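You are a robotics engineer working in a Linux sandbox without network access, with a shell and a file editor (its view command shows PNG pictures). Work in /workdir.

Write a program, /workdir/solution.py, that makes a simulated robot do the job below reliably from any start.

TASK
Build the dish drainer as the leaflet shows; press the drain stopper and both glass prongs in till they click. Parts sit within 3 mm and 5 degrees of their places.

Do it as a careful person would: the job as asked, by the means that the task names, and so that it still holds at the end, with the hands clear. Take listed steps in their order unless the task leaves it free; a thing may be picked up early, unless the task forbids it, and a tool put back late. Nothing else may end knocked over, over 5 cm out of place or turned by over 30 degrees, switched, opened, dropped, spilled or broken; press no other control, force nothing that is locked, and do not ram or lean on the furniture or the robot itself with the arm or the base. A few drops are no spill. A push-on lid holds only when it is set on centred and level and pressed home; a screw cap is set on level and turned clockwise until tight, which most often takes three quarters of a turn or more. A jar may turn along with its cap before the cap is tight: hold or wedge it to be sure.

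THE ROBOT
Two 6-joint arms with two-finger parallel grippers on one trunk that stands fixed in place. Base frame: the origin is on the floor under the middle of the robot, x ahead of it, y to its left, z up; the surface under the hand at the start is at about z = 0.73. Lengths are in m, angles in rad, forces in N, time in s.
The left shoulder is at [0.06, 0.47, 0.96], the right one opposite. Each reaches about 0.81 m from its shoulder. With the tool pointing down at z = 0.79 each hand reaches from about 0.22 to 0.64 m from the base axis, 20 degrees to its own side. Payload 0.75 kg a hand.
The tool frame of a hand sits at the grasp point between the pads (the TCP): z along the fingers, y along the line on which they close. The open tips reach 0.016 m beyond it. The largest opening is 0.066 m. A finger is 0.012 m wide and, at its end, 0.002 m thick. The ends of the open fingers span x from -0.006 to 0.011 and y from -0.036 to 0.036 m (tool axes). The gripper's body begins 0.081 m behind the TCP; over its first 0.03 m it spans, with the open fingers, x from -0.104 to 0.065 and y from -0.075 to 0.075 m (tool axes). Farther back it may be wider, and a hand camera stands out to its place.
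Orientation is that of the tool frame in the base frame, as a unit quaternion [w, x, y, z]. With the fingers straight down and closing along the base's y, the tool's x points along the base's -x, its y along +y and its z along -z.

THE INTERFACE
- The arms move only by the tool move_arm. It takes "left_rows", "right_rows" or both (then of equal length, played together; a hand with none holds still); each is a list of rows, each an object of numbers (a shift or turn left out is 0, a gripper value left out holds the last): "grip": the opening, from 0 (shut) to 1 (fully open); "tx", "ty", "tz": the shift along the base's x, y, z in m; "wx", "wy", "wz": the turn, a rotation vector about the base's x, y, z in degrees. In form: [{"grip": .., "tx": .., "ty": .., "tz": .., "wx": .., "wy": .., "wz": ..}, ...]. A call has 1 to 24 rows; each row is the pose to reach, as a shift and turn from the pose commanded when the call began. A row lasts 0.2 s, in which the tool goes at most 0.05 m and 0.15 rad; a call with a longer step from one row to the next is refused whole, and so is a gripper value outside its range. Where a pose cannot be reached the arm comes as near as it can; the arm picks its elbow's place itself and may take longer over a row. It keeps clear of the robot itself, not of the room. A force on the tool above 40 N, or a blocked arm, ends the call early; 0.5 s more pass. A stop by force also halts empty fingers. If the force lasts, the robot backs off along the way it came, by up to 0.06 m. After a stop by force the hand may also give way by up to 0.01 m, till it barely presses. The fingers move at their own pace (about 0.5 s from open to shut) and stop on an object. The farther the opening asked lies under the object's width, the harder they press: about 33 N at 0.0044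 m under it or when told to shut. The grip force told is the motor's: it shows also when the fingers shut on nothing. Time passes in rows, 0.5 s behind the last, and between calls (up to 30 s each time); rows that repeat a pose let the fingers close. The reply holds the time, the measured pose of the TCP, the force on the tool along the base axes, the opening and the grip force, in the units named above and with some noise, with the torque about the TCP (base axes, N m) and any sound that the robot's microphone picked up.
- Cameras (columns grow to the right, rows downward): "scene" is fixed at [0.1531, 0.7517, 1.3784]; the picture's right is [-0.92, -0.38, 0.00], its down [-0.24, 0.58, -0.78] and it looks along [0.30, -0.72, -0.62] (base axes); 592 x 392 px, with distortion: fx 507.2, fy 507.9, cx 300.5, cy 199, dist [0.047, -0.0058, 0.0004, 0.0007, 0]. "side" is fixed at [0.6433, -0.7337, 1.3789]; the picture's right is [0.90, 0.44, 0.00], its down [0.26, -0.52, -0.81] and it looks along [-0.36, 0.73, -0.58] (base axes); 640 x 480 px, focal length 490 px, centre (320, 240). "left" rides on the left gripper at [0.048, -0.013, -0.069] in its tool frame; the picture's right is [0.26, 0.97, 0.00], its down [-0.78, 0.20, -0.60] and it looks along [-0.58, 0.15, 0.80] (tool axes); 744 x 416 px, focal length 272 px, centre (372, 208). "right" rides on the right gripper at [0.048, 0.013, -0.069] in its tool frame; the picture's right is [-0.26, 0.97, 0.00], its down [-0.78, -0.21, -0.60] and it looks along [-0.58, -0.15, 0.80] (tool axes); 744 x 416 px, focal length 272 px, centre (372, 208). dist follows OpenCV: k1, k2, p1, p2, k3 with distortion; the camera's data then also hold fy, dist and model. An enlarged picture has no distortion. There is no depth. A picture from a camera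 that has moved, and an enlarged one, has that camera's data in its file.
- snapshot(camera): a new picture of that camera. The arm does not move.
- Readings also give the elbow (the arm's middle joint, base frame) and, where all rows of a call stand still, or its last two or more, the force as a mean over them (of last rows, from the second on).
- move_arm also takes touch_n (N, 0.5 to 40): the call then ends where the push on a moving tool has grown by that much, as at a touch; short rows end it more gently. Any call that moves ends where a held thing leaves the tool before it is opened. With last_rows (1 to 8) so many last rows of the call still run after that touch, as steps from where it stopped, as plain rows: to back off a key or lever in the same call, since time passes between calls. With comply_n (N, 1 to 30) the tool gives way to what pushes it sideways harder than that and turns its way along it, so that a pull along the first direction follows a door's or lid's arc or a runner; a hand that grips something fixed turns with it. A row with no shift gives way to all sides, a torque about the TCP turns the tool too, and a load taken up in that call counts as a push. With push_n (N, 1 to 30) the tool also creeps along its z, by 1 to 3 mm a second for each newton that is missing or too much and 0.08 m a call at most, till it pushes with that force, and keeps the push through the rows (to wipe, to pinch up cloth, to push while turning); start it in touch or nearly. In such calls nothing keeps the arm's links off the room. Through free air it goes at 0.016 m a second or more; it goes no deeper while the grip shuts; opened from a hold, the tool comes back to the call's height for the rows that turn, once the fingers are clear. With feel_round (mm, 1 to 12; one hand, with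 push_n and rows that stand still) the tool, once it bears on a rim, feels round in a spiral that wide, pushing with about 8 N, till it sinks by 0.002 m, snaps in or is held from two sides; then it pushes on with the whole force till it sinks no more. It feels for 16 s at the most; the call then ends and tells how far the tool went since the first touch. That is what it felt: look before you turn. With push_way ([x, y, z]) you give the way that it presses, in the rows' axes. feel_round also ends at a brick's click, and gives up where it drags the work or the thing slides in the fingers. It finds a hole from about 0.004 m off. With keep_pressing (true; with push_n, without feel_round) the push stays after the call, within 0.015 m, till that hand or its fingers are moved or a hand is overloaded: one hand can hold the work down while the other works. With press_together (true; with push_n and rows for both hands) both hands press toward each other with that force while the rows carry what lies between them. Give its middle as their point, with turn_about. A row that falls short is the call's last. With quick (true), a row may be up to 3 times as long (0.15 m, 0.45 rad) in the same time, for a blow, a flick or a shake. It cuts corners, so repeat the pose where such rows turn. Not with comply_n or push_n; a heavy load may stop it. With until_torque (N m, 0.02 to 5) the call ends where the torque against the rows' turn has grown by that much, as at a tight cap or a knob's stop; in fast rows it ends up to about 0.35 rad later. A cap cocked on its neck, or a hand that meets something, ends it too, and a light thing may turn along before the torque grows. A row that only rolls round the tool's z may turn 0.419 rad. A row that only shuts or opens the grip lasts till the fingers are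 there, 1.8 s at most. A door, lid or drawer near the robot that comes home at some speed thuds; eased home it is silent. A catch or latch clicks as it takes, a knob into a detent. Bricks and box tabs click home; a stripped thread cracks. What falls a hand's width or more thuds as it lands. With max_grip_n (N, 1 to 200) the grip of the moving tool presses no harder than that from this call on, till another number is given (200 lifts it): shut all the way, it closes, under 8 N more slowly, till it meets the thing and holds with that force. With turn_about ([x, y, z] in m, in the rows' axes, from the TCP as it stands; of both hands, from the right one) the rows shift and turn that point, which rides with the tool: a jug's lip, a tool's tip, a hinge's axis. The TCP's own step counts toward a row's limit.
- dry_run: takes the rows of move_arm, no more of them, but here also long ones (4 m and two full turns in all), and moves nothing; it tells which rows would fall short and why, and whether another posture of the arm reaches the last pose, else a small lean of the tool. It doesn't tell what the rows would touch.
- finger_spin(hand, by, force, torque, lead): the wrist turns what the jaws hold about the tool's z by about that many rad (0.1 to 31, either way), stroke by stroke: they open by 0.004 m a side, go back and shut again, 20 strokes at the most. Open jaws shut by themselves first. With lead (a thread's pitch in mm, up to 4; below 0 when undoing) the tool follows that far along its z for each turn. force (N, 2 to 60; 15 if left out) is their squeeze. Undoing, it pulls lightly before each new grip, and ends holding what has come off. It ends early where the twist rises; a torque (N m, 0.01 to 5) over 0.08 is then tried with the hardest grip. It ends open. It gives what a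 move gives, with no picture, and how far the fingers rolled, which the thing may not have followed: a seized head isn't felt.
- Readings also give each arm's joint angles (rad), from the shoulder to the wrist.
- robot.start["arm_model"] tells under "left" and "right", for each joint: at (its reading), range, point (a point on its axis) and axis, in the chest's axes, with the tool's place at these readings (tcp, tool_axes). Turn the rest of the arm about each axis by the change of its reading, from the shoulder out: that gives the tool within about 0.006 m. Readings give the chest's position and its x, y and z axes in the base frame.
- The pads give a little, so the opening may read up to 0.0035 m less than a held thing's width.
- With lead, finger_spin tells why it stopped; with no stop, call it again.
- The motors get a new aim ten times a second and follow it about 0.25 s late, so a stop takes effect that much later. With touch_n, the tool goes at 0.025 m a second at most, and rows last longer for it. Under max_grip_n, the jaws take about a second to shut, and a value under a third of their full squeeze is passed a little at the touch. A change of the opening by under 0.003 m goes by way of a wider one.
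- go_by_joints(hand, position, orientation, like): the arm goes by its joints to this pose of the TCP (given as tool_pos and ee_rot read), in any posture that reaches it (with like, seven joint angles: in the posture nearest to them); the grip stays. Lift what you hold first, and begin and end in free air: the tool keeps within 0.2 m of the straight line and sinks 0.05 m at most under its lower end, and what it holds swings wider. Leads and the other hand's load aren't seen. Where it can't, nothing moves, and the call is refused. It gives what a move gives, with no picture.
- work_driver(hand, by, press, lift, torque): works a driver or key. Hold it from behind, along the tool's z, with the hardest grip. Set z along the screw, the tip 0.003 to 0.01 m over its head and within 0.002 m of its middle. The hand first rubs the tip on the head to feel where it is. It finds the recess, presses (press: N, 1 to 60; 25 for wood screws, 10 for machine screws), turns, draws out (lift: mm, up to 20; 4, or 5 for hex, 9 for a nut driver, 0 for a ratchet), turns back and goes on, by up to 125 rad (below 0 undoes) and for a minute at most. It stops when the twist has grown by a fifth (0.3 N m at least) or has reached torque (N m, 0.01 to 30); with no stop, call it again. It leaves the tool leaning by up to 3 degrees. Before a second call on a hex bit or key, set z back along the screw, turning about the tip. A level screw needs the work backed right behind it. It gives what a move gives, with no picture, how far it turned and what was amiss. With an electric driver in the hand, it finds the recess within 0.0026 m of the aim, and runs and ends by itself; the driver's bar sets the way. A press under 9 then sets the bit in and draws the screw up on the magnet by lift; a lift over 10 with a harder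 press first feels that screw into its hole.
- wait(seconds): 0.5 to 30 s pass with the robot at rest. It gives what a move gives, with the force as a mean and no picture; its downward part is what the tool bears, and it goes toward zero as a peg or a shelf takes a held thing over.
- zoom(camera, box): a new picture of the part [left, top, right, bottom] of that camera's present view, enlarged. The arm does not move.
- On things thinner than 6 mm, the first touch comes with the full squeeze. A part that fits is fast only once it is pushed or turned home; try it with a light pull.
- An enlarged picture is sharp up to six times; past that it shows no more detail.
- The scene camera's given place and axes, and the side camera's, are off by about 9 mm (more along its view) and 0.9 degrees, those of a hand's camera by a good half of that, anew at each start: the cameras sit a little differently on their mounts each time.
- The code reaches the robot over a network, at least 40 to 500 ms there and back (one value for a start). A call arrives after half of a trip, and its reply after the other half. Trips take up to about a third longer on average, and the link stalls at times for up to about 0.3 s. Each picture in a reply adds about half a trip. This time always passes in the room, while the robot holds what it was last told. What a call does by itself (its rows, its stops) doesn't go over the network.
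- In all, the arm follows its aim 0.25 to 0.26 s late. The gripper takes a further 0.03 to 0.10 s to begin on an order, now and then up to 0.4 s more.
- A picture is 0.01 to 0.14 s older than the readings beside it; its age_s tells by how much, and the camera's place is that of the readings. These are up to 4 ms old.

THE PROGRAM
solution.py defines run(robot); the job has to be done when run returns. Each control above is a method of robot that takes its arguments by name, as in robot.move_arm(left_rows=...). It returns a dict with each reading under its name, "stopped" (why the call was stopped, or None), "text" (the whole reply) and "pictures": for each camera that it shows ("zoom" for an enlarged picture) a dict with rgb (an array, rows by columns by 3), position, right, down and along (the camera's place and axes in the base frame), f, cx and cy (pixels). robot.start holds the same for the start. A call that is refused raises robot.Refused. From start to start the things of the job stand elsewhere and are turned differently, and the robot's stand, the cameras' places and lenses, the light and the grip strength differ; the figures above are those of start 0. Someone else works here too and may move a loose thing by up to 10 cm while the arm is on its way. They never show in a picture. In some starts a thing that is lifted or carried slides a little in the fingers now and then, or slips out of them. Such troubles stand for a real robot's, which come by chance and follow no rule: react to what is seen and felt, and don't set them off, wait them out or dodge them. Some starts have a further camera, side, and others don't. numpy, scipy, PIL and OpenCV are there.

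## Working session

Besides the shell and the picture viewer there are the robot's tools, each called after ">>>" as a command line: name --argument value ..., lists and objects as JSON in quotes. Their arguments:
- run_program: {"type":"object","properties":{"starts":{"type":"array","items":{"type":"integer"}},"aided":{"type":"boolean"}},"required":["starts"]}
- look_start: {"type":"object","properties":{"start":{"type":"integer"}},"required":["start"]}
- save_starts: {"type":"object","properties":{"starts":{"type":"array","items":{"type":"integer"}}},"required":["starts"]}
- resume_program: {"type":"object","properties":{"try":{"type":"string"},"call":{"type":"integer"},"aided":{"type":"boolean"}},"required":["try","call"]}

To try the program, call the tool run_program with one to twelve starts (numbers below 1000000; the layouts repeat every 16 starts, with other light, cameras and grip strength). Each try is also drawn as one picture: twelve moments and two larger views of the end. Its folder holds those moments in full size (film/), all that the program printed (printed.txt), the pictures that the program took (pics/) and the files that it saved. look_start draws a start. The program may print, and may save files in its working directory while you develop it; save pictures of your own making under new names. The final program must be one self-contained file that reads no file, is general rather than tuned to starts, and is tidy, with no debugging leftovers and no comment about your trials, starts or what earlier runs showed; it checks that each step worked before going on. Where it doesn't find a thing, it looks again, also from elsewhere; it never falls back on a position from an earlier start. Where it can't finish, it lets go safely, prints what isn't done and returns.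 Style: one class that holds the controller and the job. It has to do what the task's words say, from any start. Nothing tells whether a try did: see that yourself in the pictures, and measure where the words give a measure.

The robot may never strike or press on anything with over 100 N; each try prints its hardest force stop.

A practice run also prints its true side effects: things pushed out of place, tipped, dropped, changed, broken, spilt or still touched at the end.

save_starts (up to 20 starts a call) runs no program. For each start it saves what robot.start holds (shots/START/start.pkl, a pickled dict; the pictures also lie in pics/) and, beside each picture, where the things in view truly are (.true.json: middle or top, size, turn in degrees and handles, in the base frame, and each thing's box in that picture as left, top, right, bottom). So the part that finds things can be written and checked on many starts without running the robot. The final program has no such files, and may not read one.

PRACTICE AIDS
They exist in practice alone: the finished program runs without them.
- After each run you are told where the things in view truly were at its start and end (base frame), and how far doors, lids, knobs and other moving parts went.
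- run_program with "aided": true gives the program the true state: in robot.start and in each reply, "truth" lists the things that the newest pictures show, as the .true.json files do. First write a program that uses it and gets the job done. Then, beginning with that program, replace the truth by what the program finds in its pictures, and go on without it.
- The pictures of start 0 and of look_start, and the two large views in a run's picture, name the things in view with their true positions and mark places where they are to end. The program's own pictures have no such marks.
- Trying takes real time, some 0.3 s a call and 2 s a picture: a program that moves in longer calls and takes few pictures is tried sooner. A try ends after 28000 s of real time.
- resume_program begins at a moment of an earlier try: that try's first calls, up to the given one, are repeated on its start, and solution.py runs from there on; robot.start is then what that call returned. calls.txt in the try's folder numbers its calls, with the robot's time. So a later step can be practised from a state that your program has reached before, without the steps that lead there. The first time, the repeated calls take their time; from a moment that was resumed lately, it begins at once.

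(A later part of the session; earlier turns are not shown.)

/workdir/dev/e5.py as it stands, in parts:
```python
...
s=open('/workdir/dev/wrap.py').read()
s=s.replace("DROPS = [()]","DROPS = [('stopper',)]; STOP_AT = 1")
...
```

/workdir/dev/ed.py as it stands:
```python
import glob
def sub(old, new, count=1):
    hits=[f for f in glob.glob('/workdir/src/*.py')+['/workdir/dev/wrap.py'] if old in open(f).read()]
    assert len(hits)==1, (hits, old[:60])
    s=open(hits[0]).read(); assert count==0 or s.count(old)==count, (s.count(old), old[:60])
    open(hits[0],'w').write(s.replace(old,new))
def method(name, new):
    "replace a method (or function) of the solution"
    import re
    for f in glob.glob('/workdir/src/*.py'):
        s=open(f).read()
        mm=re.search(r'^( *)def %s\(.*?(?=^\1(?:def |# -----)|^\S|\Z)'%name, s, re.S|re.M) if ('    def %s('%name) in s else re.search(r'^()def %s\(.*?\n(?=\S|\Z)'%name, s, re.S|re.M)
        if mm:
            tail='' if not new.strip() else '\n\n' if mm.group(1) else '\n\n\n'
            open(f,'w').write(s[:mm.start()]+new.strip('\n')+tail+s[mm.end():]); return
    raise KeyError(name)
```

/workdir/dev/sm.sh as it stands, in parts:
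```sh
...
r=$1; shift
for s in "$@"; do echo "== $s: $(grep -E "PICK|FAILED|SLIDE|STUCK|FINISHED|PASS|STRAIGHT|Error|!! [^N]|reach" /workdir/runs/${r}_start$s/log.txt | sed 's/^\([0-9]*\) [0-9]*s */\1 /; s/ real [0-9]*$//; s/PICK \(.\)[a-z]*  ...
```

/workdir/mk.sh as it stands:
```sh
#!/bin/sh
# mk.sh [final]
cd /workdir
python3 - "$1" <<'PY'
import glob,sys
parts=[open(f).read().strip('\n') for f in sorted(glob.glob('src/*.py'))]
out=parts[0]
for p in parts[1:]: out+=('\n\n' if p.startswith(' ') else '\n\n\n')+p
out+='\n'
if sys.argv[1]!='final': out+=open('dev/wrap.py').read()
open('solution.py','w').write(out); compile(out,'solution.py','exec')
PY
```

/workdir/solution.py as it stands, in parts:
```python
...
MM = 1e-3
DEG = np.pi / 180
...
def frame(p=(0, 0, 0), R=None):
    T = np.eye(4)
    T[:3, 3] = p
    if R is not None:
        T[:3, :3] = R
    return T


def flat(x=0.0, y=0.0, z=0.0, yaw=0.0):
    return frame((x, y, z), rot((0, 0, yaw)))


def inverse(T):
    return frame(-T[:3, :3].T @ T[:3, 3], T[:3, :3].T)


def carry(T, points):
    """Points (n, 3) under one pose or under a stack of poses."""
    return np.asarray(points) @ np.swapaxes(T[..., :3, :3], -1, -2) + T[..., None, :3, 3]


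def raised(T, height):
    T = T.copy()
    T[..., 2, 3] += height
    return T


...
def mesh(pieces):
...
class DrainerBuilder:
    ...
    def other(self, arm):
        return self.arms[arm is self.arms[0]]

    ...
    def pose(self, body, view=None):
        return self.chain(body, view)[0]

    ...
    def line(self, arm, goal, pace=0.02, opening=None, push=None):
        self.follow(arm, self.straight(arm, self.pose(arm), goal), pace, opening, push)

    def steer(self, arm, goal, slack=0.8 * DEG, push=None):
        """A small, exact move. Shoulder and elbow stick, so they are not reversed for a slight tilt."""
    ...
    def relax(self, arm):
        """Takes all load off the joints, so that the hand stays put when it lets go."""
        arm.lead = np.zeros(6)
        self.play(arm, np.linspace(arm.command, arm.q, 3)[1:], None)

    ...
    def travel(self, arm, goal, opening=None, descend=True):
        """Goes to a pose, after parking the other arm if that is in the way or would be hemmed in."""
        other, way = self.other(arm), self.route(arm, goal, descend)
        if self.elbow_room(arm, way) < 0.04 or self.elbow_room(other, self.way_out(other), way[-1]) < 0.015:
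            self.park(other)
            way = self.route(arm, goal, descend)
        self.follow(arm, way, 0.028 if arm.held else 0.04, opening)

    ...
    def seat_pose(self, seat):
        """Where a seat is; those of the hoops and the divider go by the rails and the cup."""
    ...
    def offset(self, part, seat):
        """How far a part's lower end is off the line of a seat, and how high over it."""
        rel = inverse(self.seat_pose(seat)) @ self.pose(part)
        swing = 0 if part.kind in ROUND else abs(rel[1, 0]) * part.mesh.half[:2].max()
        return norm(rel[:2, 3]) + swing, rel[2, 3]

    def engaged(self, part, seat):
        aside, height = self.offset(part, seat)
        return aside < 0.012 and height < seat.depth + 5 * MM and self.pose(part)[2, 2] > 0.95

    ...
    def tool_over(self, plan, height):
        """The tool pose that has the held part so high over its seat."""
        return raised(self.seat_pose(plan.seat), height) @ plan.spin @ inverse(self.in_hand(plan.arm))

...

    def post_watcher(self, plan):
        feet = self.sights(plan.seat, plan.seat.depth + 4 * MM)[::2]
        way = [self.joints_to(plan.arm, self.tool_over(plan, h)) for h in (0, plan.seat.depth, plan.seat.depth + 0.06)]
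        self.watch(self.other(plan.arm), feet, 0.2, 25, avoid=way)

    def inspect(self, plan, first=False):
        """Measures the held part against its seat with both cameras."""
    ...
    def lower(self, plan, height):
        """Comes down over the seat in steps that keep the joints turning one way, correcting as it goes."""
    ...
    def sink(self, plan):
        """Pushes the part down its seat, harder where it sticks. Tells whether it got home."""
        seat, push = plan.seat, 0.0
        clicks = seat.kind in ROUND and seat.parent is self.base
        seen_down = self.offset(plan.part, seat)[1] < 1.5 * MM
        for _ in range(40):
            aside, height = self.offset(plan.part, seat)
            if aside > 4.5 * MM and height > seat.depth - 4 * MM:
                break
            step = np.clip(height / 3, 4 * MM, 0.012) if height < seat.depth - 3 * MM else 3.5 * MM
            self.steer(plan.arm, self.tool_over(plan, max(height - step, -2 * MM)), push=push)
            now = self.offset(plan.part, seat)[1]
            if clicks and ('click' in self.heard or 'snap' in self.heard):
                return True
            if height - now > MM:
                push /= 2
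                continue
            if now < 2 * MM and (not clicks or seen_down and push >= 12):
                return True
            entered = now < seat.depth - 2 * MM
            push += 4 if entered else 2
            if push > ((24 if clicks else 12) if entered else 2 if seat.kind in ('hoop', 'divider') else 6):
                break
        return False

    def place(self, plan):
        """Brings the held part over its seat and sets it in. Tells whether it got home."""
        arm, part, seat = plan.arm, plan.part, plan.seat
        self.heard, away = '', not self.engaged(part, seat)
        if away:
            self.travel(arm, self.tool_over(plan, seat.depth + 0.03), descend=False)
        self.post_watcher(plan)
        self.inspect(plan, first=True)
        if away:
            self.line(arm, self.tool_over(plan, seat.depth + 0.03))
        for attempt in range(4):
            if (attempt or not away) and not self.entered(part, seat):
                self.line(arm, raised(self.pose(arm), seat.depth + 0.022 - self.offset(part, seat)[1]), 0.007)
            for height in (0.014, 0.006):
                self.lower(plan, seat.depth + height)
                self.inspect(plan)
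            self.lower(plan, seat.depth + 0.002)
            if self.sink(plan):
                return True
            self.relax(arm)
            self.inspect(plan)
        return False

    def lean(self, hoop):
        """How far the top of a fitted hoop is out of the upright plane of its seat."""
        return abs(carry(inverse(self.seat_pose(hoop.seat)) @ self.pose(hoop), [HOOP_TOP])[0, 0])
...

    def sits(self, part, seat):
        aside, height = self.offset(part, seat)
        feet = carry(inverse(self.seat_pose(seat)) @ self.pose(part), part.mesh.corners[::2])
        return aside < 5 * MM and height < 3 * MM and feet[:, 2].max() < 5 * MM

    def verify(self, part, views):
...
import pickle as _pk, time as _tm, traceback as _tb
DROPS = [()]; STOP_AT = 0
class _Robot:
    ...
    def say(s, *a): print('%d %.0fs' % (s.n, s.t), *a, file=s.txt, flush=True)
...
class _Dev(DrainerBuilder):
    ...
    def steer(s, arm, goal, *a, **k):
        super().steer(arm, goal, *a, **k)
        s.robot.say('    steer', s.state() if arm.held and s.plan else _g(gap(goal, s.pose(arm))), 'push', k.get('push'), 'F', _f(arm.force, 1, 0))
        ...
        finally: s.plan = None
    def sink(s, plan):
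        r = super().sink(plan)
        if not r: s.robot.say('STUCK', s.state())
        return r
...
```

```bash
cd /workdir; awk '($1>=104 && $1<=209)' runs/028_start52/log.txt | grep -v "steer" | cut -c1-230; awk '($1>=140 && $1<=153)' runs/028_start52/log.txt | grep "steer" | cut -c1-230
```

```text
105 170s   grip 0.0160 0.0158
108 176s   confirm base True [2.0 2.9 -0.0][0.0 0.0 2.3] baf:0.78/219 raf:0.87/256 stf:0.81/122
108 176s END slid [-57.7 12.1 -0.0][0.0 -0.0 2.3]
108 176s PICK rail L10/0 real 252
110 180s   confirm rail True [-0.6 -2.2 0.0][0.0 -0.0 -0.1] raf:0.85/244
112 183s   confirm rail True [-0.1 0.5 -0.2][0.0 -0.0 -0.0] raf:0.62/330 raf:0.62/330
117 190s   grip 0.0000 0.0233
119 193s   held  raf:0.57/369 inhand [0.9 -0.1 -0.9][0.7 0.4 0.2] err [-4.7 1.6 0.7] tilt 1.0/0
119 193s PLACE rail left [-46 55 8]
122 208s   watch right True cam-target [-261 -27 94]
124 208s   confirm base True [-1.3 -0.5 -0.0][-0.0 -0.0 0.0] bah:0.83/249 baf:0.87/100 rah:0.87/300 raf:0.87/210 sth:0.82/132
124 208s   held [-6.4 7.7 134.2][1.9 2.9 -0.3] raf:0.66/393 rah:0.70/284 inhand [-0.3 0.0 0.3][0.2 0.0 -0.0] err [2.9 -0.2 1.2] tilt 3.4/3
130 215s   confirm base True [0.3 -0.6 -0.0][0.0 -0.0 0.1] bao:0.71/74 baf:0.82/82 rao:0.88/341 raf:0.87/155
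130 215s   held [-2.1 2.4 25.1][-0.1 -0.4 -0.0] raf:0.65/385 rao:0.83/344 inhand [-0.2 -0.0 0.3][0.3 -0.0 0.1] err [2.5 1.0 0.2] tilt 0.4/0
137 223s   confirm base True [0.1 -0.1 -0.1][0.0 -0.0 0.0] bao:0.72/72 baf:0.81/80 rao:0.88/362 raf:0.87/142
137 223s   held [-0.9 -0.2 19.0][0.2 0.2 -0.3] raf:0.64/388 rao:0.83/347 inhand [0.1 -0.1 -0.1][0.1 -0.1 0.0] err [1.7 1.3 0.0] tilt 0.3/1
152 243s   grip 0.0380 0.0384
155 246s   confirm base True [0.1 -0.1 0.1][0.0 -0.0 -0.0] bao:0.08/64 baf:0.80/108 rao:0.17/399 raf:0.49/300 rao:0.88/361 raf:0.84/169 raf:0.87/170 rao:0.88/361 raf:0.44/299 rao:0.16/396 baf:0.79/108 bao:0.00/46
155 246s END rail False rao:0.83/397 raf:0.76/318 [4.5 8.7] err [0.4 -0.2 -0.3] tilt 5.1/5
155 246s FAILED the rail is not home
155 246s PICK rail L15/0 real 337
158 255s   confirm rail True [2.6 -0.3 0.0][0.0 0.0 0.0] baf:0.80/238 raf:0.85/240 raf:0.87/151 raf:0.85/246
160 258s   confirm rail True [-0.0 -0.2 0.2][0.0 -0.0 -0.1] baf:0.79/188 raf:0.81/298 raf:0.86/113 raf:0.82/297
165 266s   grip 0.0000 0.0233
166 266s   held  raf:0.77/303 inhand [1.1 -0.2 -1.1][-1.4 0.4 -0.8] err [-0.0 1.7 0.6] tilt 5.6/5
166 266s PLACE rail left [-46 55 8]
167 269s   watch right True cam-target [-186 -116 180]
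169 269s   confirm base True [-1.0 0.5 -0.2][-0.0 -0.0 -0.1] bah:0.76/214 baf:0.84/135 rah:0.84/221 raf:0.84/103
169 269s   held [-3.8 0.1 9.6][5.3 -0.5 2.5] raf:0.77/302 rah:0.84/230 inhand [-0.2 0.0 0.2][0.0 -0.1 0.0] err [-0.1 0.6 0.6] tilt 5.4/5
172 272s   confirm base False [0.0 0.0 -730.1][0.0 0.0 0.0] bao:0.02/109 baf:0.15/135 rao:0.00/37 raf:0.09/132 raf:0.09/132 rao:0.00/37 baf:0.15/135 bao:0.02/109
172 272s FAILED the base is not where it was
173 276s   watch right True cam-target [-139 -142 271]
175 278s   watch right True cam-target [-53 -196 262]
177 282s   watch right True cam-target [-195 -49 265]
178 282s find base True [0.469 0.074 0.730] -82 table 
179 282s   held  raf:0.78/265 inhand [1.1 0.1 -0.2][-0.2 5.9 0.6] err [8.3 0.5 1.0] tilt 11.9/12
179 282s PLACE rail left [-46 55 8]
181 289s   watch right True cam-target [-184 -122 173]
183 289s   confirm base True [6.8 5.7 0.0][0.0 -0.0 4.3] bah:0.75/298 baf:0.83/116 rah:0.86/271 raf:0.85/144 stf:0.83/112
183 289s   held [1.0 -11.3 102.3][17.4 5.3 -5.7] raf:0.24/248 rah:0.13/192 raf:0.43/194 rah:0.70/200 inhand [2.1 0.8 2.3][2.1 18.7 0.6] err [3.2 1.2 -0.2] tilt 18.2/18
190 298s   confirm base True [-0.3 -0.4 -0.1][0.0 -0.0 0.2] bao:0.60/76 baf:0.71/84 rao:0.85/31 raf:0.80/179 stf:0.81/93
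190 298s   held [-2.3 0.1 24.9][0.3 0.6 0.9] raf:0.82/206 rao:0.82/319 inhand [0.3 -0.7 -1.8][-1.2 0.2 -0.2] err [1.0 0.1 -1.1] tilt 0.6/1
195 303s   confirm base True [-0.2 -0.1 -0.0][0.0 -0.0 -0.1] bao:0.79/48 baf:0.76/75 rao:0.85/20 raf:0.83/168 stf:0.79/86
195 303s   held [1.3 -0.7 18.8][-0.0 -0.1 0.2] raf:0.82/200 rao:0.85/318 inhand [0.3 0.0 -0.0][-0.1 0.1 -0.1] err [0.6 0.3 -1.1] tilt 0.2/2
206 319s   grip 0.0380 0.0382
209 321s   confirm base True [-0.4 -0.4 0.3][0.0 0.0 -0.2] bao:0.72/187 baf:0.81/154 rao:0.84/400 raf:0.82/234 raf:0.80/214 stf:0.79/45
209 321s END rail True rao:0.84/399 raf:0.81/237 [0.2 0.1] err [0.5 0.7 -0.8] tilt 0.2/1
209 321s PICK hoop L0/0 real 443
140 228s     steer [0.8 -0.7 15.4][0.2 0.2 0.1] push None F [10 -7 4]
141 229s     steer [0.9 -0.5 15.2][0.2 0.3 0.4] push 0.0 F [-8 6 6]
142 230s     steer [1.2 -0.5 15.0][0.2 0.3 0.3] push 2.0 F [-3 2 10]
143 231s     steer [1.4 -0.1 14.8][0.2 0.3 0.4] push 4.0 F [-8 6 14]
144 232s     steer [-0.3 0.2 8.5][0.5 0.7 0.7] push 6.0 F [-4 4 12]
145 234s     steer [-0.1 0.1 8.0][0.4 0.7 0.7] push 3.0 F [7 -4 12]
146 235s     steer [-0.2 -0.2 7.4][0.2 0.5 0.7] push 7.0 F [8 -5 19]
147 236s     steer [-0.2 0.7 4.7][0.1 0.3 0.6] push 11.0 F [-4 2 22]
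148 238s     steer [-0.1 0.5 4.2][0.2 0.2 0.6] push 5.5 F [6 -3 19]
149 239s     steer [-0.2 0.4 2.5][-0.1 0.2 0.5] push 9.5 F [5 -3 22]
150 240s     steer [0.3 -0.0 1.7][-0.2 0.1 0.5] push 4.75 F [-13 9 16]
```

```bash
cd /workdir/dev; cat ov.py; python3 ov.py 028_start52 2 1 110 112 119 137
```

```text
"ov.py run cols scale n n n (negative n: no marks)"
from off import *
from PIL import Image
m=load(); meshes=m.all_meshes(); d=sys.argv[1]; V=saved_views(d); ims=[]; sc=float(sys.argv[3])
for n in map(int,sys.argv[4:]):
    name=min(picmap(d),key=lambda k:abs(int(k.split('_')[0])-abs(n))); f=picmap(d)[name]; s=sc*744/Image.open(f).width
    ims.append(overlay(m,d,name,V[name],meshes,s,n>0) if name in V else cv2.resize(np.array(Image.open(f).convert('RGB')),None,fx=s,fy=s))
mont(ims,'/workdir/tmp/a.png',int(sys.argv[2]))
```

View /workdir/tmp/a.png

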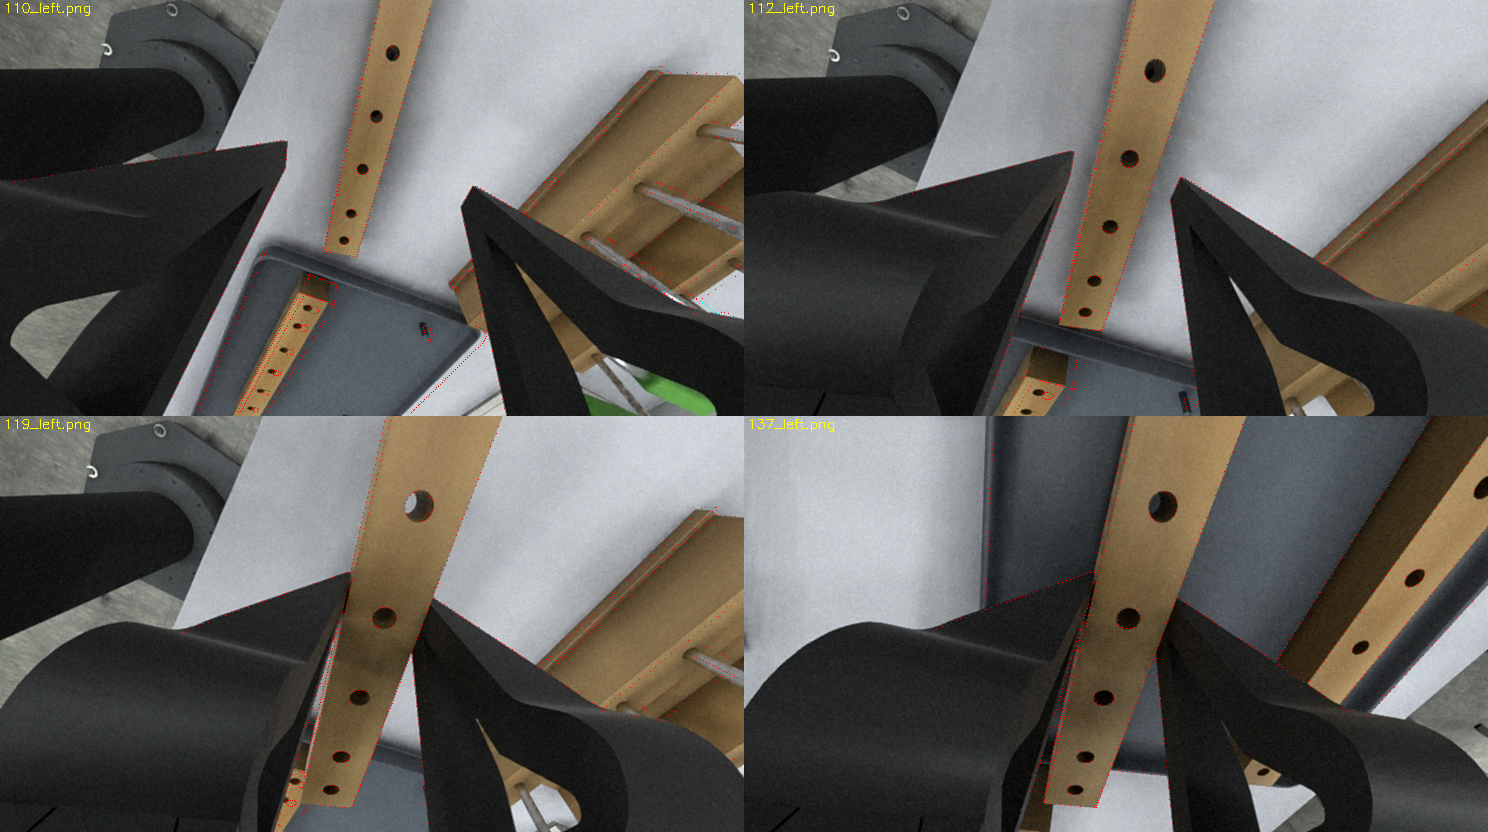

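```bash
cd /workdir; awk '($1>=489 && $1<=602)' runs/028_start52/log.txt | grep -v "confirm" | sed 's/inhand.*err/err/; s/ [0-9]*s  */ /' | cut -c1-150 | awk 'NR<=28 || NR>=62'
```

```text
490 held  dih:0.82/161 err [-3.1 0.6 -0.0] tilt 0.6/0
490 PLACE divider right [113 44 11]
492 watch left True cam-target [-29 176 75]
494 held [-1.2 -6.7 133.9][-1.1 0.1 -0.4] dih:0.86/161 dif:0.79/222 err [-2.4 -4.8 1.3] tilt 1.0/0
496 steer [-1.0 -0.4 104.3][0.0 0.2 0.1] push None F [-0 -2 5]
497 steer [-1.3 -0.4 99.3][-0.0 0.1 0.1] push None F [3 1 5]
499 held [-1.0 -0.1 99.0][-0.3 0.1 0.5] dih:0.86/159 dio:0.81/286 err [-2.1 -3.7 1.4] tilt 0.3/1
500 steer [-1.9 -0.6 87.8][0.0 0.3 -0.0] push None F [9 5 4]
502 held [-1.5 -3.5 87.9][-0.5 0.2 -0.3] dih:0.84/159 dio:0.82/284 err [-2.4 -7.0 1.3] tilt 0.4/1
503 steer [-0.1 -1.5 87.4][0.1 -0.3 -0.0] push None F [-8 -6 3]
504 steer [-0.4 -0.8 87.3][0.1 -0.3 -0.0] push None F [-16 -11 2]
505 steer [-0.5 1.8 87.3][0.4 -0.2 -0.0] push 0.0 F [-10 -7 5]
506 steer [-0.4 3.4 87.1][0.8 -0.1 -0.3] push 2.0 F [-16 -9 7]
506 STUCK [-0.4 3.4 87.1][0.8 -0.1 -0.3]
509 held [2.5 8.1 90.6][2.3 -0.2 -0.1] dih:0.83/158 dio:0.86/300 err [-1.9 -5.0 0.9] tilt 2.6/3
511 steer [1.7 1.3 99.3][-0.1 -0.1 0.2] push None F [24 14 -3]
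512 steer [-0.9 -0.4 96.8][0.0 -0.0 -0.0] push None F [24 15 -1]
514 held [-0.6 -1.6 96.8][-0.6 -0.5 -0.3] dih:0.86/159 dio:0.82/287 err [-2.2 -4.1 1.1] tilt 0.9/1
515 steer [-0.5 -2.3 95.3][-0.1 -0.5 -0.0] push None F [-5 -2 3]
516 steer [-0.1 -0.5 92.8][0.1 -0.1 -0.1] push None F [-21 -12 -2]
517 steer [-0.8 -0.0 91.6][0.0 0.2 -0.1] push None F [-19 -12 -1]
518 steer [0.7 0.7 91.2][0.1 -0.2 0.0] push None F [1 0 4]
519 steer [0.6 -0.1 90.0][0.1 -0.0 0.2] push None F [-15 -8 -0]
521 held [1.3 -0.3 89.8][-0.1 -0.2 0.4] dih:0.85/158 dio:0.84/295 err [-2.1 -5.2 1.1] tilt 0.6/1
522 steer [1.3 0.8 87.9][0.1 0.1 -0.2] push None F [-4 -4 3]
523 steer [-0.5 0.6 87.4][0.0 0.5 0.0] push None F [-16 -10 1]
524 steer [-0.0 1.8 87.6][-0.0 0.3 -0.1] push 0.0 F [1 -1 6]
525 steer [-0.6 1.3 87.6][0.0 0.5 0.1] push 2.0 F [-15 -7 8]
570 steer [0.8 -0.0 100.1][0.0 -0.1 -0.0] push None F [-1 -0 4]
571 steer [1.7 0.3 98.2][0.0 -0.3 -0.1] push None F [4 2 6]
572 steer [-1.9 0.9 93.3][-0.0 0.2 0.0] push None F [-3 -1 2]
574 held [-2.6 1.7 92.7][0.0 0.1 0.1] dih:0.82/160 dio:0.85/262 err [-1.2 -2.1 0.1] tilt 0.4/0
575 steer [-1.5 1.6 92.3][0.1 0.2 -0.1] push None F [-1 -0 3]
576 steer [-0.6 0.1 88.2][0.0 0.1 0.1] push None F [-10 -7 1]
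578 held [-0.6 0.3 87.8][-0.0 0.0 0.2] dih:0.85/161 dio:0.85/269 err [-2.2 -1.4 0.1] tilt 0.4/0
579 steer [1.0 -0.1 87.0][0.0 -0.3 0.2] push None F [0 0 5]
580 steer [1.1 -0.0 85.1][-0.1 -0.1 -0.1] push None F [6 1 5]
581 steer [0.9 -0.6 82.8][-0.2 0.0 -0.2] push 0.0 F [4 3 5]
582 steer [0.4 -0.3 80.8][-0.1 0.1 -0.4] push 0.0 F [5 2 5]
583 steer [-0.2 0.0 68.6][0.0 -0.0 -0.1] push 0.0 F [-11 -6 1]
584 steer [-1.0 -0.0 57.6][0.3 -0.0 0.1] push 0.0 F [-0 0 3]
585 steer [-1.0 -0.5 48.0][0.2 -0.0 -0.0] push 0.0 F [2 2 5]
586 steer [-1.0 -1.0 38.8][0.2 0.0 -0.2] push 0.0 F [3 1 6]
587 steer [-2.0 -1.2 28.5][0.2 -0.0 -0.2] push 0.0 F [-1 -1 4]
588 steer [-1.5 -1.5 19.8][0.1 -0.3 -0.2] push 0.0 F [1 -0 5]
589 steer [-1.7 -0.2 15.9][0.7 -0.6 0.1] push 0.0 F [3 1 6]
590 steer [-1.8 -1.9 12.7][0.1 -0.3 0.0] push 0.0 F [-19 -11 3]
591 steer [-2.8 -2.2 11.5][-0.0 -0.1 -0.1] push 0.0 F [-10 -7 3]
592 steer [-2.6 -2.0 9.2][0.1 -0.1 0.0] push 0.0 F [-18 -12 2]
593 steer [-2.2 -1.7 7.1][-0.1 0.0 -0.0] push 0.0 F [-18 -11 2]
594 steer [-2.5 -1.8 5.2][-0.1 0.1 0.0] push 0.0 F [-17 -11 2]
595 steer [0.0 -0.3 4.4][0.3 -0.3 -0.4] push 0.0 F [6 2 4]
596 steer [-2.4 -2.0 1.0][0.1 0.0 -0.4] push 4.0 F [-11 -7 9]
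597 steer [-2.6 -1.8 0.8][0.2 0.2 -0.5] push 2.0 F [-6 -5 8]
599 grip 0.0240 0.024
602 END divider True dio:0.83/93 dih:0.80/69 [2.6 1.1] err [-0.7 -1.8 0.4] tilt 0.8/0
602 PICK prong R10/0 real 1190
```

```bash
cd /workdir/dev; cat > t58.py <<'EOF'
"entry statistics"
import glob,re,sys,collections,numpy as np
DEPTH=dict(stopper=7,rail=14,hoop=22,cup=10.5,divider=84,prong=14)
S=collections.defaultdict(list)
for f in sorted(sum((glob.glob(f'/workdir/runs/{r}_*/log.txt') for r in sys.argv[1:]),[])):
    kind=None
    for l in open(f):
        w=l.split()
        if len(w)<3: continue
        if w[2]=='PLACE': kind=w[3]; mp=0; err=None; first=None
        if not kind: continue
        if w[2]=='held' and 'err' in l: err=[float(x) for x in l.split('err [')[1].split(']')[0].split()]
        if w[2]=='steer' and 'push None' not in l:
            v=[float(x) for x in re.findall(r'-?\d+\.\d',l.split('push')[0])]; p=float(l.split('push ')[1].split()[0])
            if first is None: first=v
            if v[2]>DEPTH[kind]-2: mp=max(mp,p)
        if w[2] in('STUCK','END') and first:
            S[kind].append((mp,w[2]=='STUCK' or w[4]=='False',err,first,f.split('/')[3],w[0])); mp=0; first=None
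            if w[2]=='END': kind=None
for k,v in S.items():
    E=np.array([x[2] for x in v if x[2]]); F=np.array([x[3] for x in v])
    print(k,len(v),'push',dict(sorted(collections.Counter(x[0] for x in v).items())),'fail',sum(x[1] for x in v),'err mean',E.mean(0).round(1),'sd',E.std(0).round(1),'first sd',F.std(0).round(1))
    print('   ',' '.join('%s:%s'%(x[4].replace('_start','/'),x[5]) for x in v if x[1]))
EOF
python3 t58.py 025 027 028
```

```text
stopper 33 push {0: 31, 2.0: 2} fail 0 err mean [-0.   0.1  0.2] sd [0.9 0.8 0.3] first sd [0.7 0.7 1.1 0.3 0.3 0.2]
    
rail 68 push {0: 56, 2.0: 7, 4.0: 2, 6.0: 3} fail 4 err mean [ 0.  -0.   0.3] sd [0.9 0.8 0.6] first sd [0.6 0.7 2.2 0.3 0.3 0.2]
    025/36:134 027/59:119 027/61:82 028/52:155
hoop 166 push {0: 163, 2.0: 3} fail 6 err mean [0.2 0.4 0. ] sd [0.8 0.7 0.4] first sd [0.8 0.8 2.7 0.3 0.2 0.2]
    025/34:356 027/61:404 027/64:194 028/53:358 028/74:238 028/94:444
cup 32 push {0: 32} fail 0 err mean [ 0.2 -0.2  0.5] sd [1.  0.7 0.5] first sd [0.9 0.9 1.3 0.3 0.2 0.2]
    
divider 37 push {0: 33, 2.0: 4} fail 5 err mean [ 0.3 -0.7  0.3] sd [1.4 1.9 0.8] first sd [ 0.7  0.7 13.4  0.2  0.2  0.2]
    025/37:445 028/52:506 028/52:525 028/52:540 028/52:558
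prong 64 push {0: 64} fail 0 err mean [0.1 0.2 0.6] sd [1.1 0.5 0.6] first sd [0.8 0.8 1.  0.2 0.2 0.2]
    
```

```bash
cd /workdir; awk '($1>=492 && $1<=578)' runs/028_start52/log.txt | grep "confirm\|watch" | sed 's/ [0-9]*s  */ /; s/ho[a-z]:[^ ]* *//g' | cut -c1-200 | awk 'NR<=4 || NR>=14'; cd dev; python3 ov.py 028_start52 2 1 493 494 498 502
```

```text
492 watch left True cam-target [-29 176 75]
494 confirm base True [2.0 -0.2 -0.6][0.0 0.1 -0.2] baf:0.72/79 bah:0.61/19 rah:0.52/61 rah:0.65/19 cuf:0.16/153 cuf:0.74/150 rah:0.66/16 rah:0.58/64
499 confirm base True [-0.2 -0.2 0.0][-0.0 0.0 0.0] bao:0.83/49 bah:0.84/29 rah:0.69/68 cuo:0.78/174
502 confirm base True [-0.0 0.5 -0.1][-0.0 0.0 0.1] bao:0.85/50 bah:0.83/29 rah:0.64/78 rah:0.80/18 cuo:0.82/173
561 confirm base True [-0.2 0.9 -0.0][-0.0 0.0 0.1] bao:0.85/51 bah:0.78/17 rah:0.69/74 rah:0.81/17 cuo:0.78/195
565 watch left True cam-target [-142 169 175]
567 confirm base True [-0.6 -0.3 0.1][-0.0 -0.0 0.1] baf:0.80/155 bah:0.84/18 raf:0.84/47 rah:0.67/57 rah:0.42/15 stf:0.78/114 cuf:0.67/114
574 confirm base True [0.4 -0.6 0.1][0.0 0.0 0.1] bao:0.84/32 bah:0.88/47 rah:0.68/91 rah:0.77/29 cuo:0.76/167
578 confirm base True [-0.2 0.3 -0.0][-0.0 0.0 -0.0] bao:0.89/34 bah:0.86/37 rah:0.66/94 rah:0.77/38 cuo:0.78/160
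```

View /workdir/tmp/a.png

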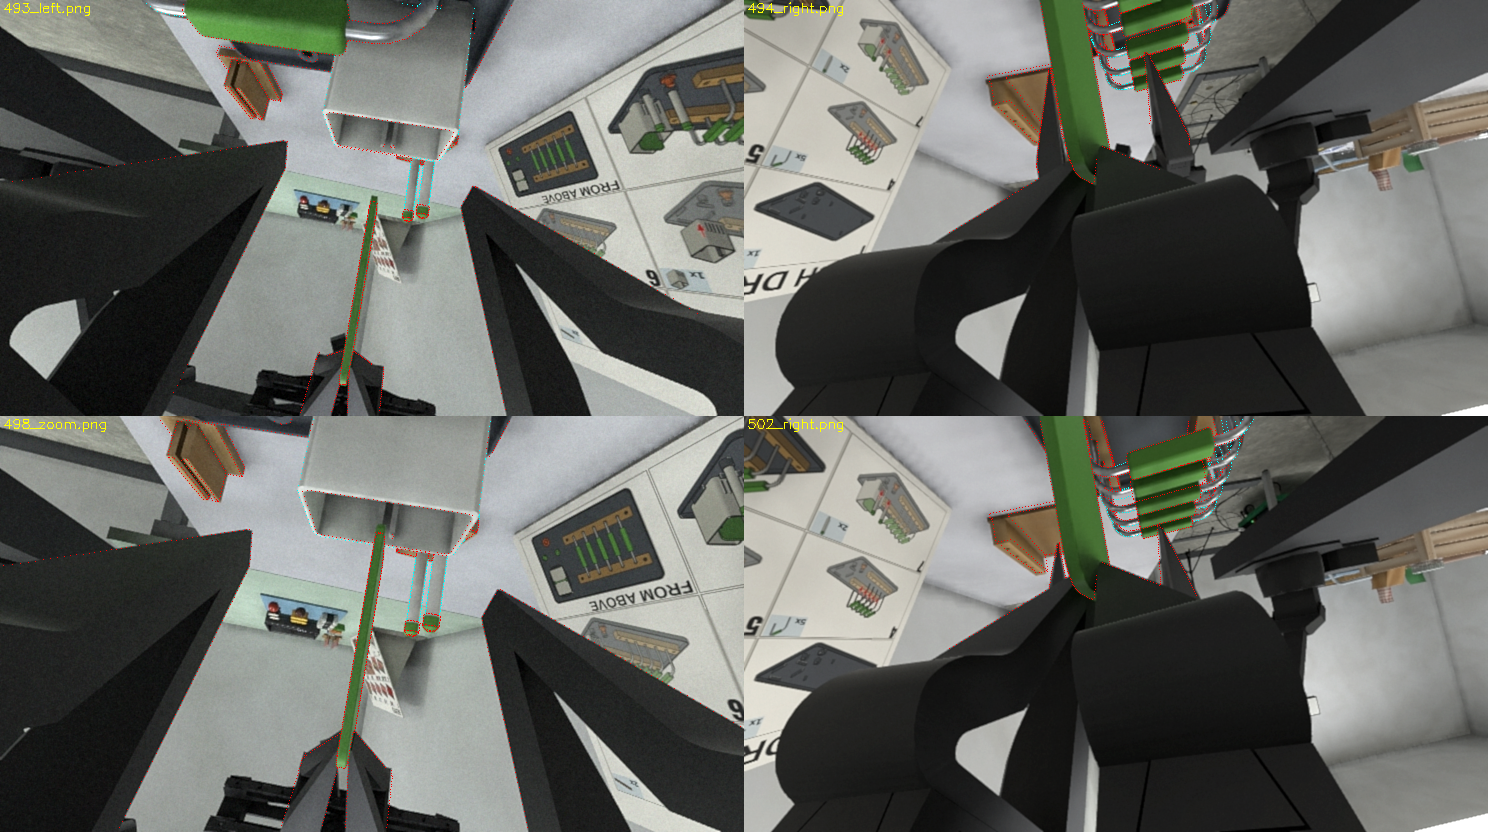

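```bash
cd /workdir/dev; cat > /tmp/e8.py <<'EOF'
from ed import *
method('entered','''
    def foot_heights(self, part, seat):
        return carry(inverse(self.seat_pose(seat)) @ self.pose(part), part.mesh.corners[::2])[:, 2]

    def entered(self, part, seat):
        """Whether a part is well into a seat. A rail is so as soon as it is on one of its pegs."""
        aside, height = self.offset(part, seat)
        if part.kind == 'rail':
            return aside < 0.012 and self.foot_heights(part, seat).min() < seat.depth - 6 * MM
        return aside < 4.5 * MM and height < seat.depth - 4 * MM
''')
method('sits','''
    def sits(self, part, seat):
        aside, height = self.offset(part, seat)
        return aside < 5 * MM and height < 3 * MM and self.foot_heights(part, seat).max() < 5 * MM
''')
sub("            if aside > 4.5 * MM and height > seat.depth - 4 * MM:\n","            if aside > 4.5 * MM and self.foot_heights(plan.part, seat).min() > seat.depth - 4 * MM:\n")
sub("""            entered = now < seat.depth - 2 * MM
            push += 4 if entered else 2
            if push > ((24 if clicks else 12) if entered else 2 if seat.kind in ('hoop', 'divider') else 6):
                break
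""","""            inside = now < seat.depth - 2 * MM
            push += 4 if inside else 2
            if push > (most_inside if inside else most_at_mouth):
                break
""")
sub("""        seen_down = self.offset(plan.part, seat)[1] < 1.5 * MM
""","""        most_at_mouth, most_inside = (6, 24) if clicks else (2, 12)
        seen_down = self.offset(plan.part, seat)[1] < 1.5 * MM
""")
sub("    def post_watcher(self, plan):","    def post_watcher(self, plan, unlike=()):")
sub("feet, 0.2, 25, avoid=way)","feet, 0.2, 25, way, unlike)")
method('place','''
    def place(self, plan):
        """Sets the held part into its seat, watched from another side at each attempt. Tells whether it got home."""
        arm, part, seat = plan.arm, plan.part, plan.seat
        self.heard, away, posts = '', not self.engaged(part, seat), []
        if away:
            self.travel(arm, self.tool_over(plan, seat.depth + 0.03), descend=False)
        for attempt in range(4):
            self.post_watcher(plan, posts)
            posts.append(self.pose(self.other(arm)))
            self.inspect(plan, first=True)
            if away and not attempt:
                self.line(arm, self.tool_over(plan, seat.depth + 0.03))
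            elif not self.entered(part, seat):
                self.line(arm, raised(self.pose(arm), seat.depth + 0.022 - self.offset(part, seat)[1]), 0.007)
            for height in (0.014, 0.006):
                self.lower(plan, seat.depth + height)
                self.inspect(plan)
            self.lower(plan, seat.depth + 0.002)
            if self.sink(plan):
                return True
            self.relax(arm)
        self.inspect(plan)
        return False
''')
sub("""    def sink(s, plan):
""","""    skew = SKEW
    def sink(s, plan):
        if plan.part.kind == 'rail' and s.skew and not getattr(plan.part, 'skewed', 0):
            plan.part.skewed = 1; s.skew -= 1; e = frame((0.086 * (-1) ** s.skew, 0, 0)); s.robot.say('TESTSKEW')
            plan.spin = e @ flat(yaw=(1.5 + s.skew) * DEG) @ inverse(e) @ plan.spin
            s.line(plan.arm, s.tool_over(plan, 0.03), 0.007); s.lower(plan, 0.016)
            for h, p in ((13, 2), (10, 4), (7, 8), (5, 10)): s.steer(plan.arm, s.tool_over(plan, h * MM), push=p)
            return True
""")
sub("DROPS = [()]; STOP_AT = 0","DROPS = [()]; STOP_AT = 3; SKEW = 2")
EOF
python3 - < /tmp/e8.py; cd ..; ./mk.sh final; python3 dev/chk.py; ./mk.sh; cp solution.py tmp/sol_029.py
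```

```text
lines 2019 long []
```

>>> run_program --starts '[65,68,70,73]' --aided true

```text
start 65: the program ran to its end; ended at 282 s after 241 calls; force stops 0; side effects: none; picture: runs/029_start65/film.png
truly, at the start (base frame, m): drainer base middle [0.544, 0.037, 0.742], turned -87.0 degrees; drainer rail middle [0.353, 0.18, 0.741], turned -98.0 degrees; drainer rail middle [0.368, -0.046, 0.741], turned -107.0 degrees; plate hoop middle [0.604, 0.45, 0.789], turned -84.0 degrees; plate hoop middle [0.608, 0.412, 0.789], turned -84.0 degrees; plate hoop middle [0.612, 0.374, 0.789], turned -84.0 degrees; plate hoop middle [0.615, 0.337, 0.789], turned -84.0 degrees; plate hoop middle [0.619, 0.299, 0.789], turned -84.0 degrees; cutlery cup middle [0.502, -0.194, 0.775], turned 3.0 degrees; cup divider middle [0.418, -0.216, 0.792], turned -75.0 degrees; glass prong middle [0.619, -0.219, 0.793], turned 89.0 degrees; glass prong middle [0.618, -0.271, 0.793], turned 89.0 degrees; drain stopper middle [0.357, -0.304, 0.743], turned -127.0 degrees; divider rack middle [0.418, -0.216, 0.75], turned -75.0 degrees; prong holder middle [0.619, -0.245, 0.74], turned -91.0 degrees; hoop holder middle [0.612, 0.374, 0.752], turned -84.0 degrees
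truly, at the end (base frame, m): drainer base middle [0.529, 0.078, 0.742], turned -87.0 degrees; drainer rail middle [0.472, 0.122, 0.749], turned -87.0 degrees; drainer rail middle [0.582, 0.128, 0.749], turned -87.0 degrees; plate hoop middle [0.604, 0.45, 0.789], turned -84.0 degrees; plate hoop middle [0.608, 0.412, 0.789], turned -84.0 degrees; plate hoop middle [0.612, 0.374, 0.789], turned -84.0 degrees; plate hoop middle [0.615, 0.337, 0.789], turned -84.0 degrees; plate hoop middle [0.619, 0.299, 0.789], turned -84.0 degrees; cutlery cup middle [0.502, -0.194, 0.775], turned 3.0 degrees; cup divider middle [0.418, -0.216, 0.792], turned -75.0 degrees; glass prong middle [0.619, -0.219, 0.793], turned 89.0 degrees; glass prong middle [0.618, -0.271, 0.793], turned 89.0 degrees; drain stopper middle [0.46, -0.035, 0.754], turned 21.0 degrees; divider rack middle [0.418, -0.216, 0.75], turned -75.0 degrees; hoop holder middle [0.612, 0.374, 0.752], turned -84.0 degrees; prong holder middle [0.619, -0.245, 0.74], turned -91.0 degrees
Setback: the rail is not home
Setback: the rail is not home
Not fitted: hoop, hoop, hoop, hoop, hoop, cup, divider, prong, prong

start 68: the program ran to its end; ended at 286 s after 221 calls; force stops 0; side effects: none; picture: runs/029_start68/film.png
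truly, at the start (base frame, m): drainer base middle [0.536, 0.055, 0.742], turned -85.0 degrees; drainer rail middle [0.37, 0.336, 0.741], turned -70.0 degrees; drainer rail middle [0.359, -0.008, 0.741], turned -80.0 degrees; plate hoop middle [0.567, 0.433, 0.789], turned -86.0 degrees; plate hoop middle [0.57, 0.395, 0.789], turned -86.0 degrees; plate hoop middle [0.572, 0.357, 0.789], turned -86.0 degrees; plate hoop middle [0.574, 0.319, 0.789], turned -86.0 degrees; plate hoop middle [0.577, 0.281, 0.789], turned -86.0 degrees; cutlery cup middle [0.482, -0.206, 0.775], turned -108.0 degrees; cup divider middle [0.369, -0.18, 0.792], turned -80.0 degrees; glass prong middle [0.599, -0.208, 0.793], turned 87.0 degrees; glass prong middle [0.596, -0.26, 0.793], turned 87.0 degrees; drain stopper middle [0.705, -0.34, 0.743], turned -32.0 degrees; divider rack middle [0.369, -0.18, 0.75], turned -80.0 degrees; hoop holder middle [0.572, 0.357, 0.752], turned -86.0 degrees; prong holder middle [0.598, -0.234, 0.74], turned -93.0 degrees
truly, at the end (base frame, m): drainer base middle [0.48, 0.069, 0.742], turned -83.0 degrees; drainer rail middle [0.529, 0.122, 0.749], turned 97.0 degrees; drainer rail middle [0.42, 0.109, 0.749], turned -83.0 degrees; plate hoop middle [0.567, 0.433, 0.789], turned -86.0 degrees; plate hoop middle [0.57, 0.395, 0.789], turned -86.0 degrees; plate hoop middle [0.572, 0.357, 0.789], turned -86.0 degrees; plate hoop middle [0.574, 0.319, 0.789], turned -86.0 degrees; plate hoop middle [0.577, 0.281, 0.789], turned -86.0 degrees; cutlery cup middle [0.482, -0.206, 0.775], turned -108.0 degrees; cup divider middle [0.369, -0.18, 0.792], turned -80.0 degrees; glass prong middle [0.599, -0.208, 0.793], turned 87.0 degrees; glass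 prong middle [0.596, -0.26, 0.793], turned 87.0 degrees; drain stopper middle [0.42, -0.048, 0.754], turned -51.0 degrees; divider rack middle [0.369, -0.18, 0.75], turned -80.0 degrees; hoop holder middle [0.572, 0.357, 0.752], turned -86.0 degrees; prong holder middle [0.598, -0.234, 0.74], turned -93.0 degrees
Setback: the rail is not home
Setback: the rail is not home
Not fitted: hoop, hoop, hoop, hoop, hoop, cup, divider, prong, prong

start 70: the program ran to its end; ended at 395 s after 283 calls; force stops 0; side effects: none; picture: runs/029_start70/film.png
truly, at the start (base frame, m): drainer base middle [0.42, -0.047, 0.742], turned -89.0 degrees; drainer rail middle [0.269, 0.088, 0.741], turned 89.0 degrees; drainer rail middle [0.263, -0.155, 0.741], turned -84.0 degrees; plate hoop middle [0.481, 0.342, 0.789], turned -107.0 degrees; plate hoop middle [0.47, 0.306, 0.789], turned -107.0 degrees; plate hoop middle [0.459, 0.269, 0.789], turned -107.0 degrees; plate hoop middle [0.448, 0.233, 0.789], turned -107.0 degrees; plate hoop middle [0.438, 0.197, 0.789], turned -107.0 degrees; cutlery cup middle [0.307, -0.379, 0.775], turned 8.0 degrees; cup divider middle [0.435, -0.37, 0.792], turned -85.0 degrees; glass prong middle [0.522, -0.333, 0.793], turned 87.0 degrees; glass prong middle [0.519, -0.385, 0.793], turned 87.0 degrees; drain stopper middle [0.235, -0.286, 0.743], turned -135.0 degrees; hoop holder middle [0.459, 0.269, 0.752], turned -107.0 degrees; divider rack middle [0.435, -0.37, 0.75], turned -85.0 degrees; prong holder middle [0.521, -0.359, 0.74], turned -93.0 degrees
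truly, at the end (base frame, m): drainer base middle [0.39, -0.025, 0.742], turned -89.0 degrees; drainer rail middle [0.444, 0.023, 0.749], turned 91.0 degrees; drainer rail middle [0.335, 0.022, 0.749], turned -89.0 degrees; plate hoop middle [0.481, 0.342, 0.789], turned -107.0 degrees; plate hoop middle [0.47, 0.306, 0.789], turned -107.0 degrees; plate hoop middle [0.459, 0.269, 0.789], turned -107.0 degrees; plate hoop middle [0.448, 0.233, 0.789], turned -107.0 degrees; plate hoop middle [0.438, 0.197, 0.789], turned -107.0 degrees; cutlery cup middle [0.307, -0.379, 0.775], turned 8.0 degrees; cup divider middle [0.435, -0.37, 0.792], turned -85.0 degrees; glass prong middle [0.522, -0.333, 0.793], turned 87.0 degrees; glass prong middle [0.519, -0.385, 0.793], turned 87.0 degrees; drain stopper middle [0.317, -0.134, 0.754], turned -99.0 degrees; divider rack middle [0.435, -0.37, 0.75], turned -85.0 degrees; hoop holder middle [0.459, 0.269, 0.752], turned -107.0 degrees; prong holder middle [0.521, -0.359, 0.74], turned -93.0 degrees
Setback: the rail is not where it was
Setback: the rail is not home
Setback: the rail is not home
Not fitted: hoop, hoop, hoop, hoop, hoop, cup, divider, prong, prong

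start 73: the program ran to its end; ended at 373 s after 233 calls; force stops 0; side effects: none; picture: runs/029_start73/film.png
truly, at the start (base frame, m): drainer base middle [0.488, -0.054, 0.742], turned -88.0 degrees; drainer rail middle [0.302, 0.19, 0.741], turned 75.0 degrees; drainer rail middle [0.313, -0.098, 0.741], turned 112.0 degrees; plate hoop middle [0.439, 0.314, 0.789], turned -93.0 degrees; plate hoop middle [0.437, 0.276, 0.789], turned -93.0 degrees; plate hoop middle [0.435, 0.238, 0.789], turned -93.0 degrees; plate hoop middle [0.433, 0.2, 0.789], turned -93.0 degrees; plate hoop middle [0.431, 0.162, 0.789], turned -93.0 degrees; cutlery cup middle [0.45, -0.299, 0.775], turned -168.0 degrees; cup divider middle [0.519, -0.448, 0.792], turned -73.0 degrees; glass prong middle [0.548, -0.263, 0.793], turned 90.0 degrees; glass prong middle [0.548, -0.315, 0.793], turned 90.0 degrees; drain stopper middle [0.383, -0.346, 0.743], turned -88.0 degrees; prong holder middle [0.548, -0.289, 0.74], turned -90.0 degrees; divider rack middle [0.519, -0.448, 0.75], turned -73.0 degrees; hoop holder middle [0.435, 0.238, 0.752], turned -93.0 degrees
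truly, at the end (base frame, m): drainer base middle [0.415, -0.055, 0.742], turned -90.0 degrees; drainer rail middle [0.471, -0.008, 0.749], turned -90.0 degrees; drainer rail middle [0.361, -0.009, 0.749], turned 90.0 degrees; plate hoop middle [0.439, 0.314, 0.789], turned -93.0 degrees; plate hoop middle [0.437, 0.276, 0.789], turned -93.0 degrees; plate hoop middle [0.435, 0.238, 0.789], turned -93.0 degrees; plate hoop middle [0.433, 0.2, 0.789], turned -93.0 degrees; plate hoop middle [0.431, 0.162, 0.789], turned -93.0 degrees; cutlery cup middle [0.45, -0.299, 0.775], turned -168.0 degrees; cup divider middle [0.519, -0.448, 0.792], turned -73.0 degrees; glass prong middle [0.548, -0.263, 0.793], turned 90.0 degrees; glass prong middle [0.548, -0.315, 0.793], turned 90.0 degrees; drain stopper middle [0.341, -0.164, 0.754], turned -68.0 degrees; divider rack middle [0.519, -0.448, 0.75], turned -73.0 degrees; hoop holder middle [0.435, 0.238, 0.752], turned -93.0 degrees; prong holder middle [0.548, -0.289, 0.74], turned -90.0 degrees
Setback: the rail is not home
Setback: the rail is not home
Not fitted: hoop, hoop, hoop, hoop, hoop, cup, divider, prong, prong
```

```bash
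cd /workdir; for s in 65 68 70 73; do echo "== $s"; grep -E "END rail|STUCK|FAILED|SLIDE|PICK rail" runs/029_start$s/log.txt | sed 's/ [0-9]*s  */ /; s/ra[a-z]:[^ ]* *//g; s/ real.*//; s/ at .*//; s/FAILED the rail is//' | cut -c1-70 | tr '\n' '|'; echo; done
```

```text
== 65
49 PICK rail L5/0|94 END rail False [3.7 8.7] err [0.6 0.4 -0.3] tilt 5.2/5|94  not home|94 PICK rail L5/0|116 STUCK [1.6 0.5 7.6][-0.6 -0.6 0.2]|128 STUCK [1.9 0.8 7.5][-0.6 -0.7 0.4]|140 STUCK [2.0 0.5 7.9][-0.8 -0.9 0.3]|155 END rail True [1.1 0.1] err [1.0 0.4 0.0] tilt 0.5/0|155 SLIDE L [-11 45]|172 PICK rail L30/0|212 END rail False [8.9 8.5] err [0.8 0.2 -0.6] tilt 5.1/5|212  not home|212 PICK rail L30/0|239 END rail True [0.7 0.0] err [-0.0 -0.3 -0.1] tilt 0.3/0|
== 68
49 PICK rail L5/0|94 END rail False [7.8 8.7] err [0.5 0.1 -0.4] tilt 4.8/5|94  not home|94 PICK rail L0/0|116 STUCK [3.0 1.6 5.5][0.2 -0.1 0.4]|132 END rail True [0.9 0.2] err [-0.0 0.2 0.1] tilt 0.3/0|132 SLIDE L [-65 8]|150 PICK rail L5/0|191 END rail False [8.5 8.6] err [0.8 -1.1 -0.3] tilt 5.1/5|191  not home|191 PICK rail L15/0|218 END rail True [0.3 0.1] err [0.2 -0.1 0.2] tilt 0.4/0|
== 70
51 PICK rail R10/0|59  not where it was|65 PICK rail R5/0|109 END rail False [6.2 -0.6] err [1.2 -4.9 -9.6] tilt 3.9/5|109  not home|109 PICK rail L5/0|133 STUCK [0.3 -0.5 5.1][-0.4 -0.2 -0.1]|145 STUCK [0.3 -0.5 4.9][-1.0 -0.5 -0.0]|156 STUCK [0.5 -0.4 5.2][-0.6 -0.3 -0.1]|167 STUCK [0.4 -0.4 5.0][-0.7 -0.2 0.1]|175 END rail True [0.3 0.3] err [-0.9 -1.1 0.4] tilt 0.4/0|175 SLIDE R [-38 29]|192 PICK rail L16/0|238  not home|252 PICK rail L15/0|281 END rail True [0.7 0.2] err [-0.3 -0.3 0.1] tilt 0.2/0|
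== 73
49 PICK rail L20/0|93 END rail False [6.5 9.8] err [-0.6 -0.3 0.8] tilt 4.9/5|93  not home|93 PICK rail L15/0|114 STUCK [2.5 1.3 8.8][-0.4 -0.0 0.7]|128 STUCK [3.0 1.5 6.4][0.0 0.2 1.2]|146 END rail True [0.3 0.3] err [0.2 0.3 0.3] tilt 0.3/0|146 SLIDE R [-77 2]|163 PICK rail L25/0|203 END rail False [5.6 9.1] err [-0.5 -0.6 0.2] tilt 5.0/5|203  not home|203 PICK rail R25/0|230 END rail True [0.9 0.2] err [-1.1 0.7 0.2] tilt 0.7/0|
```

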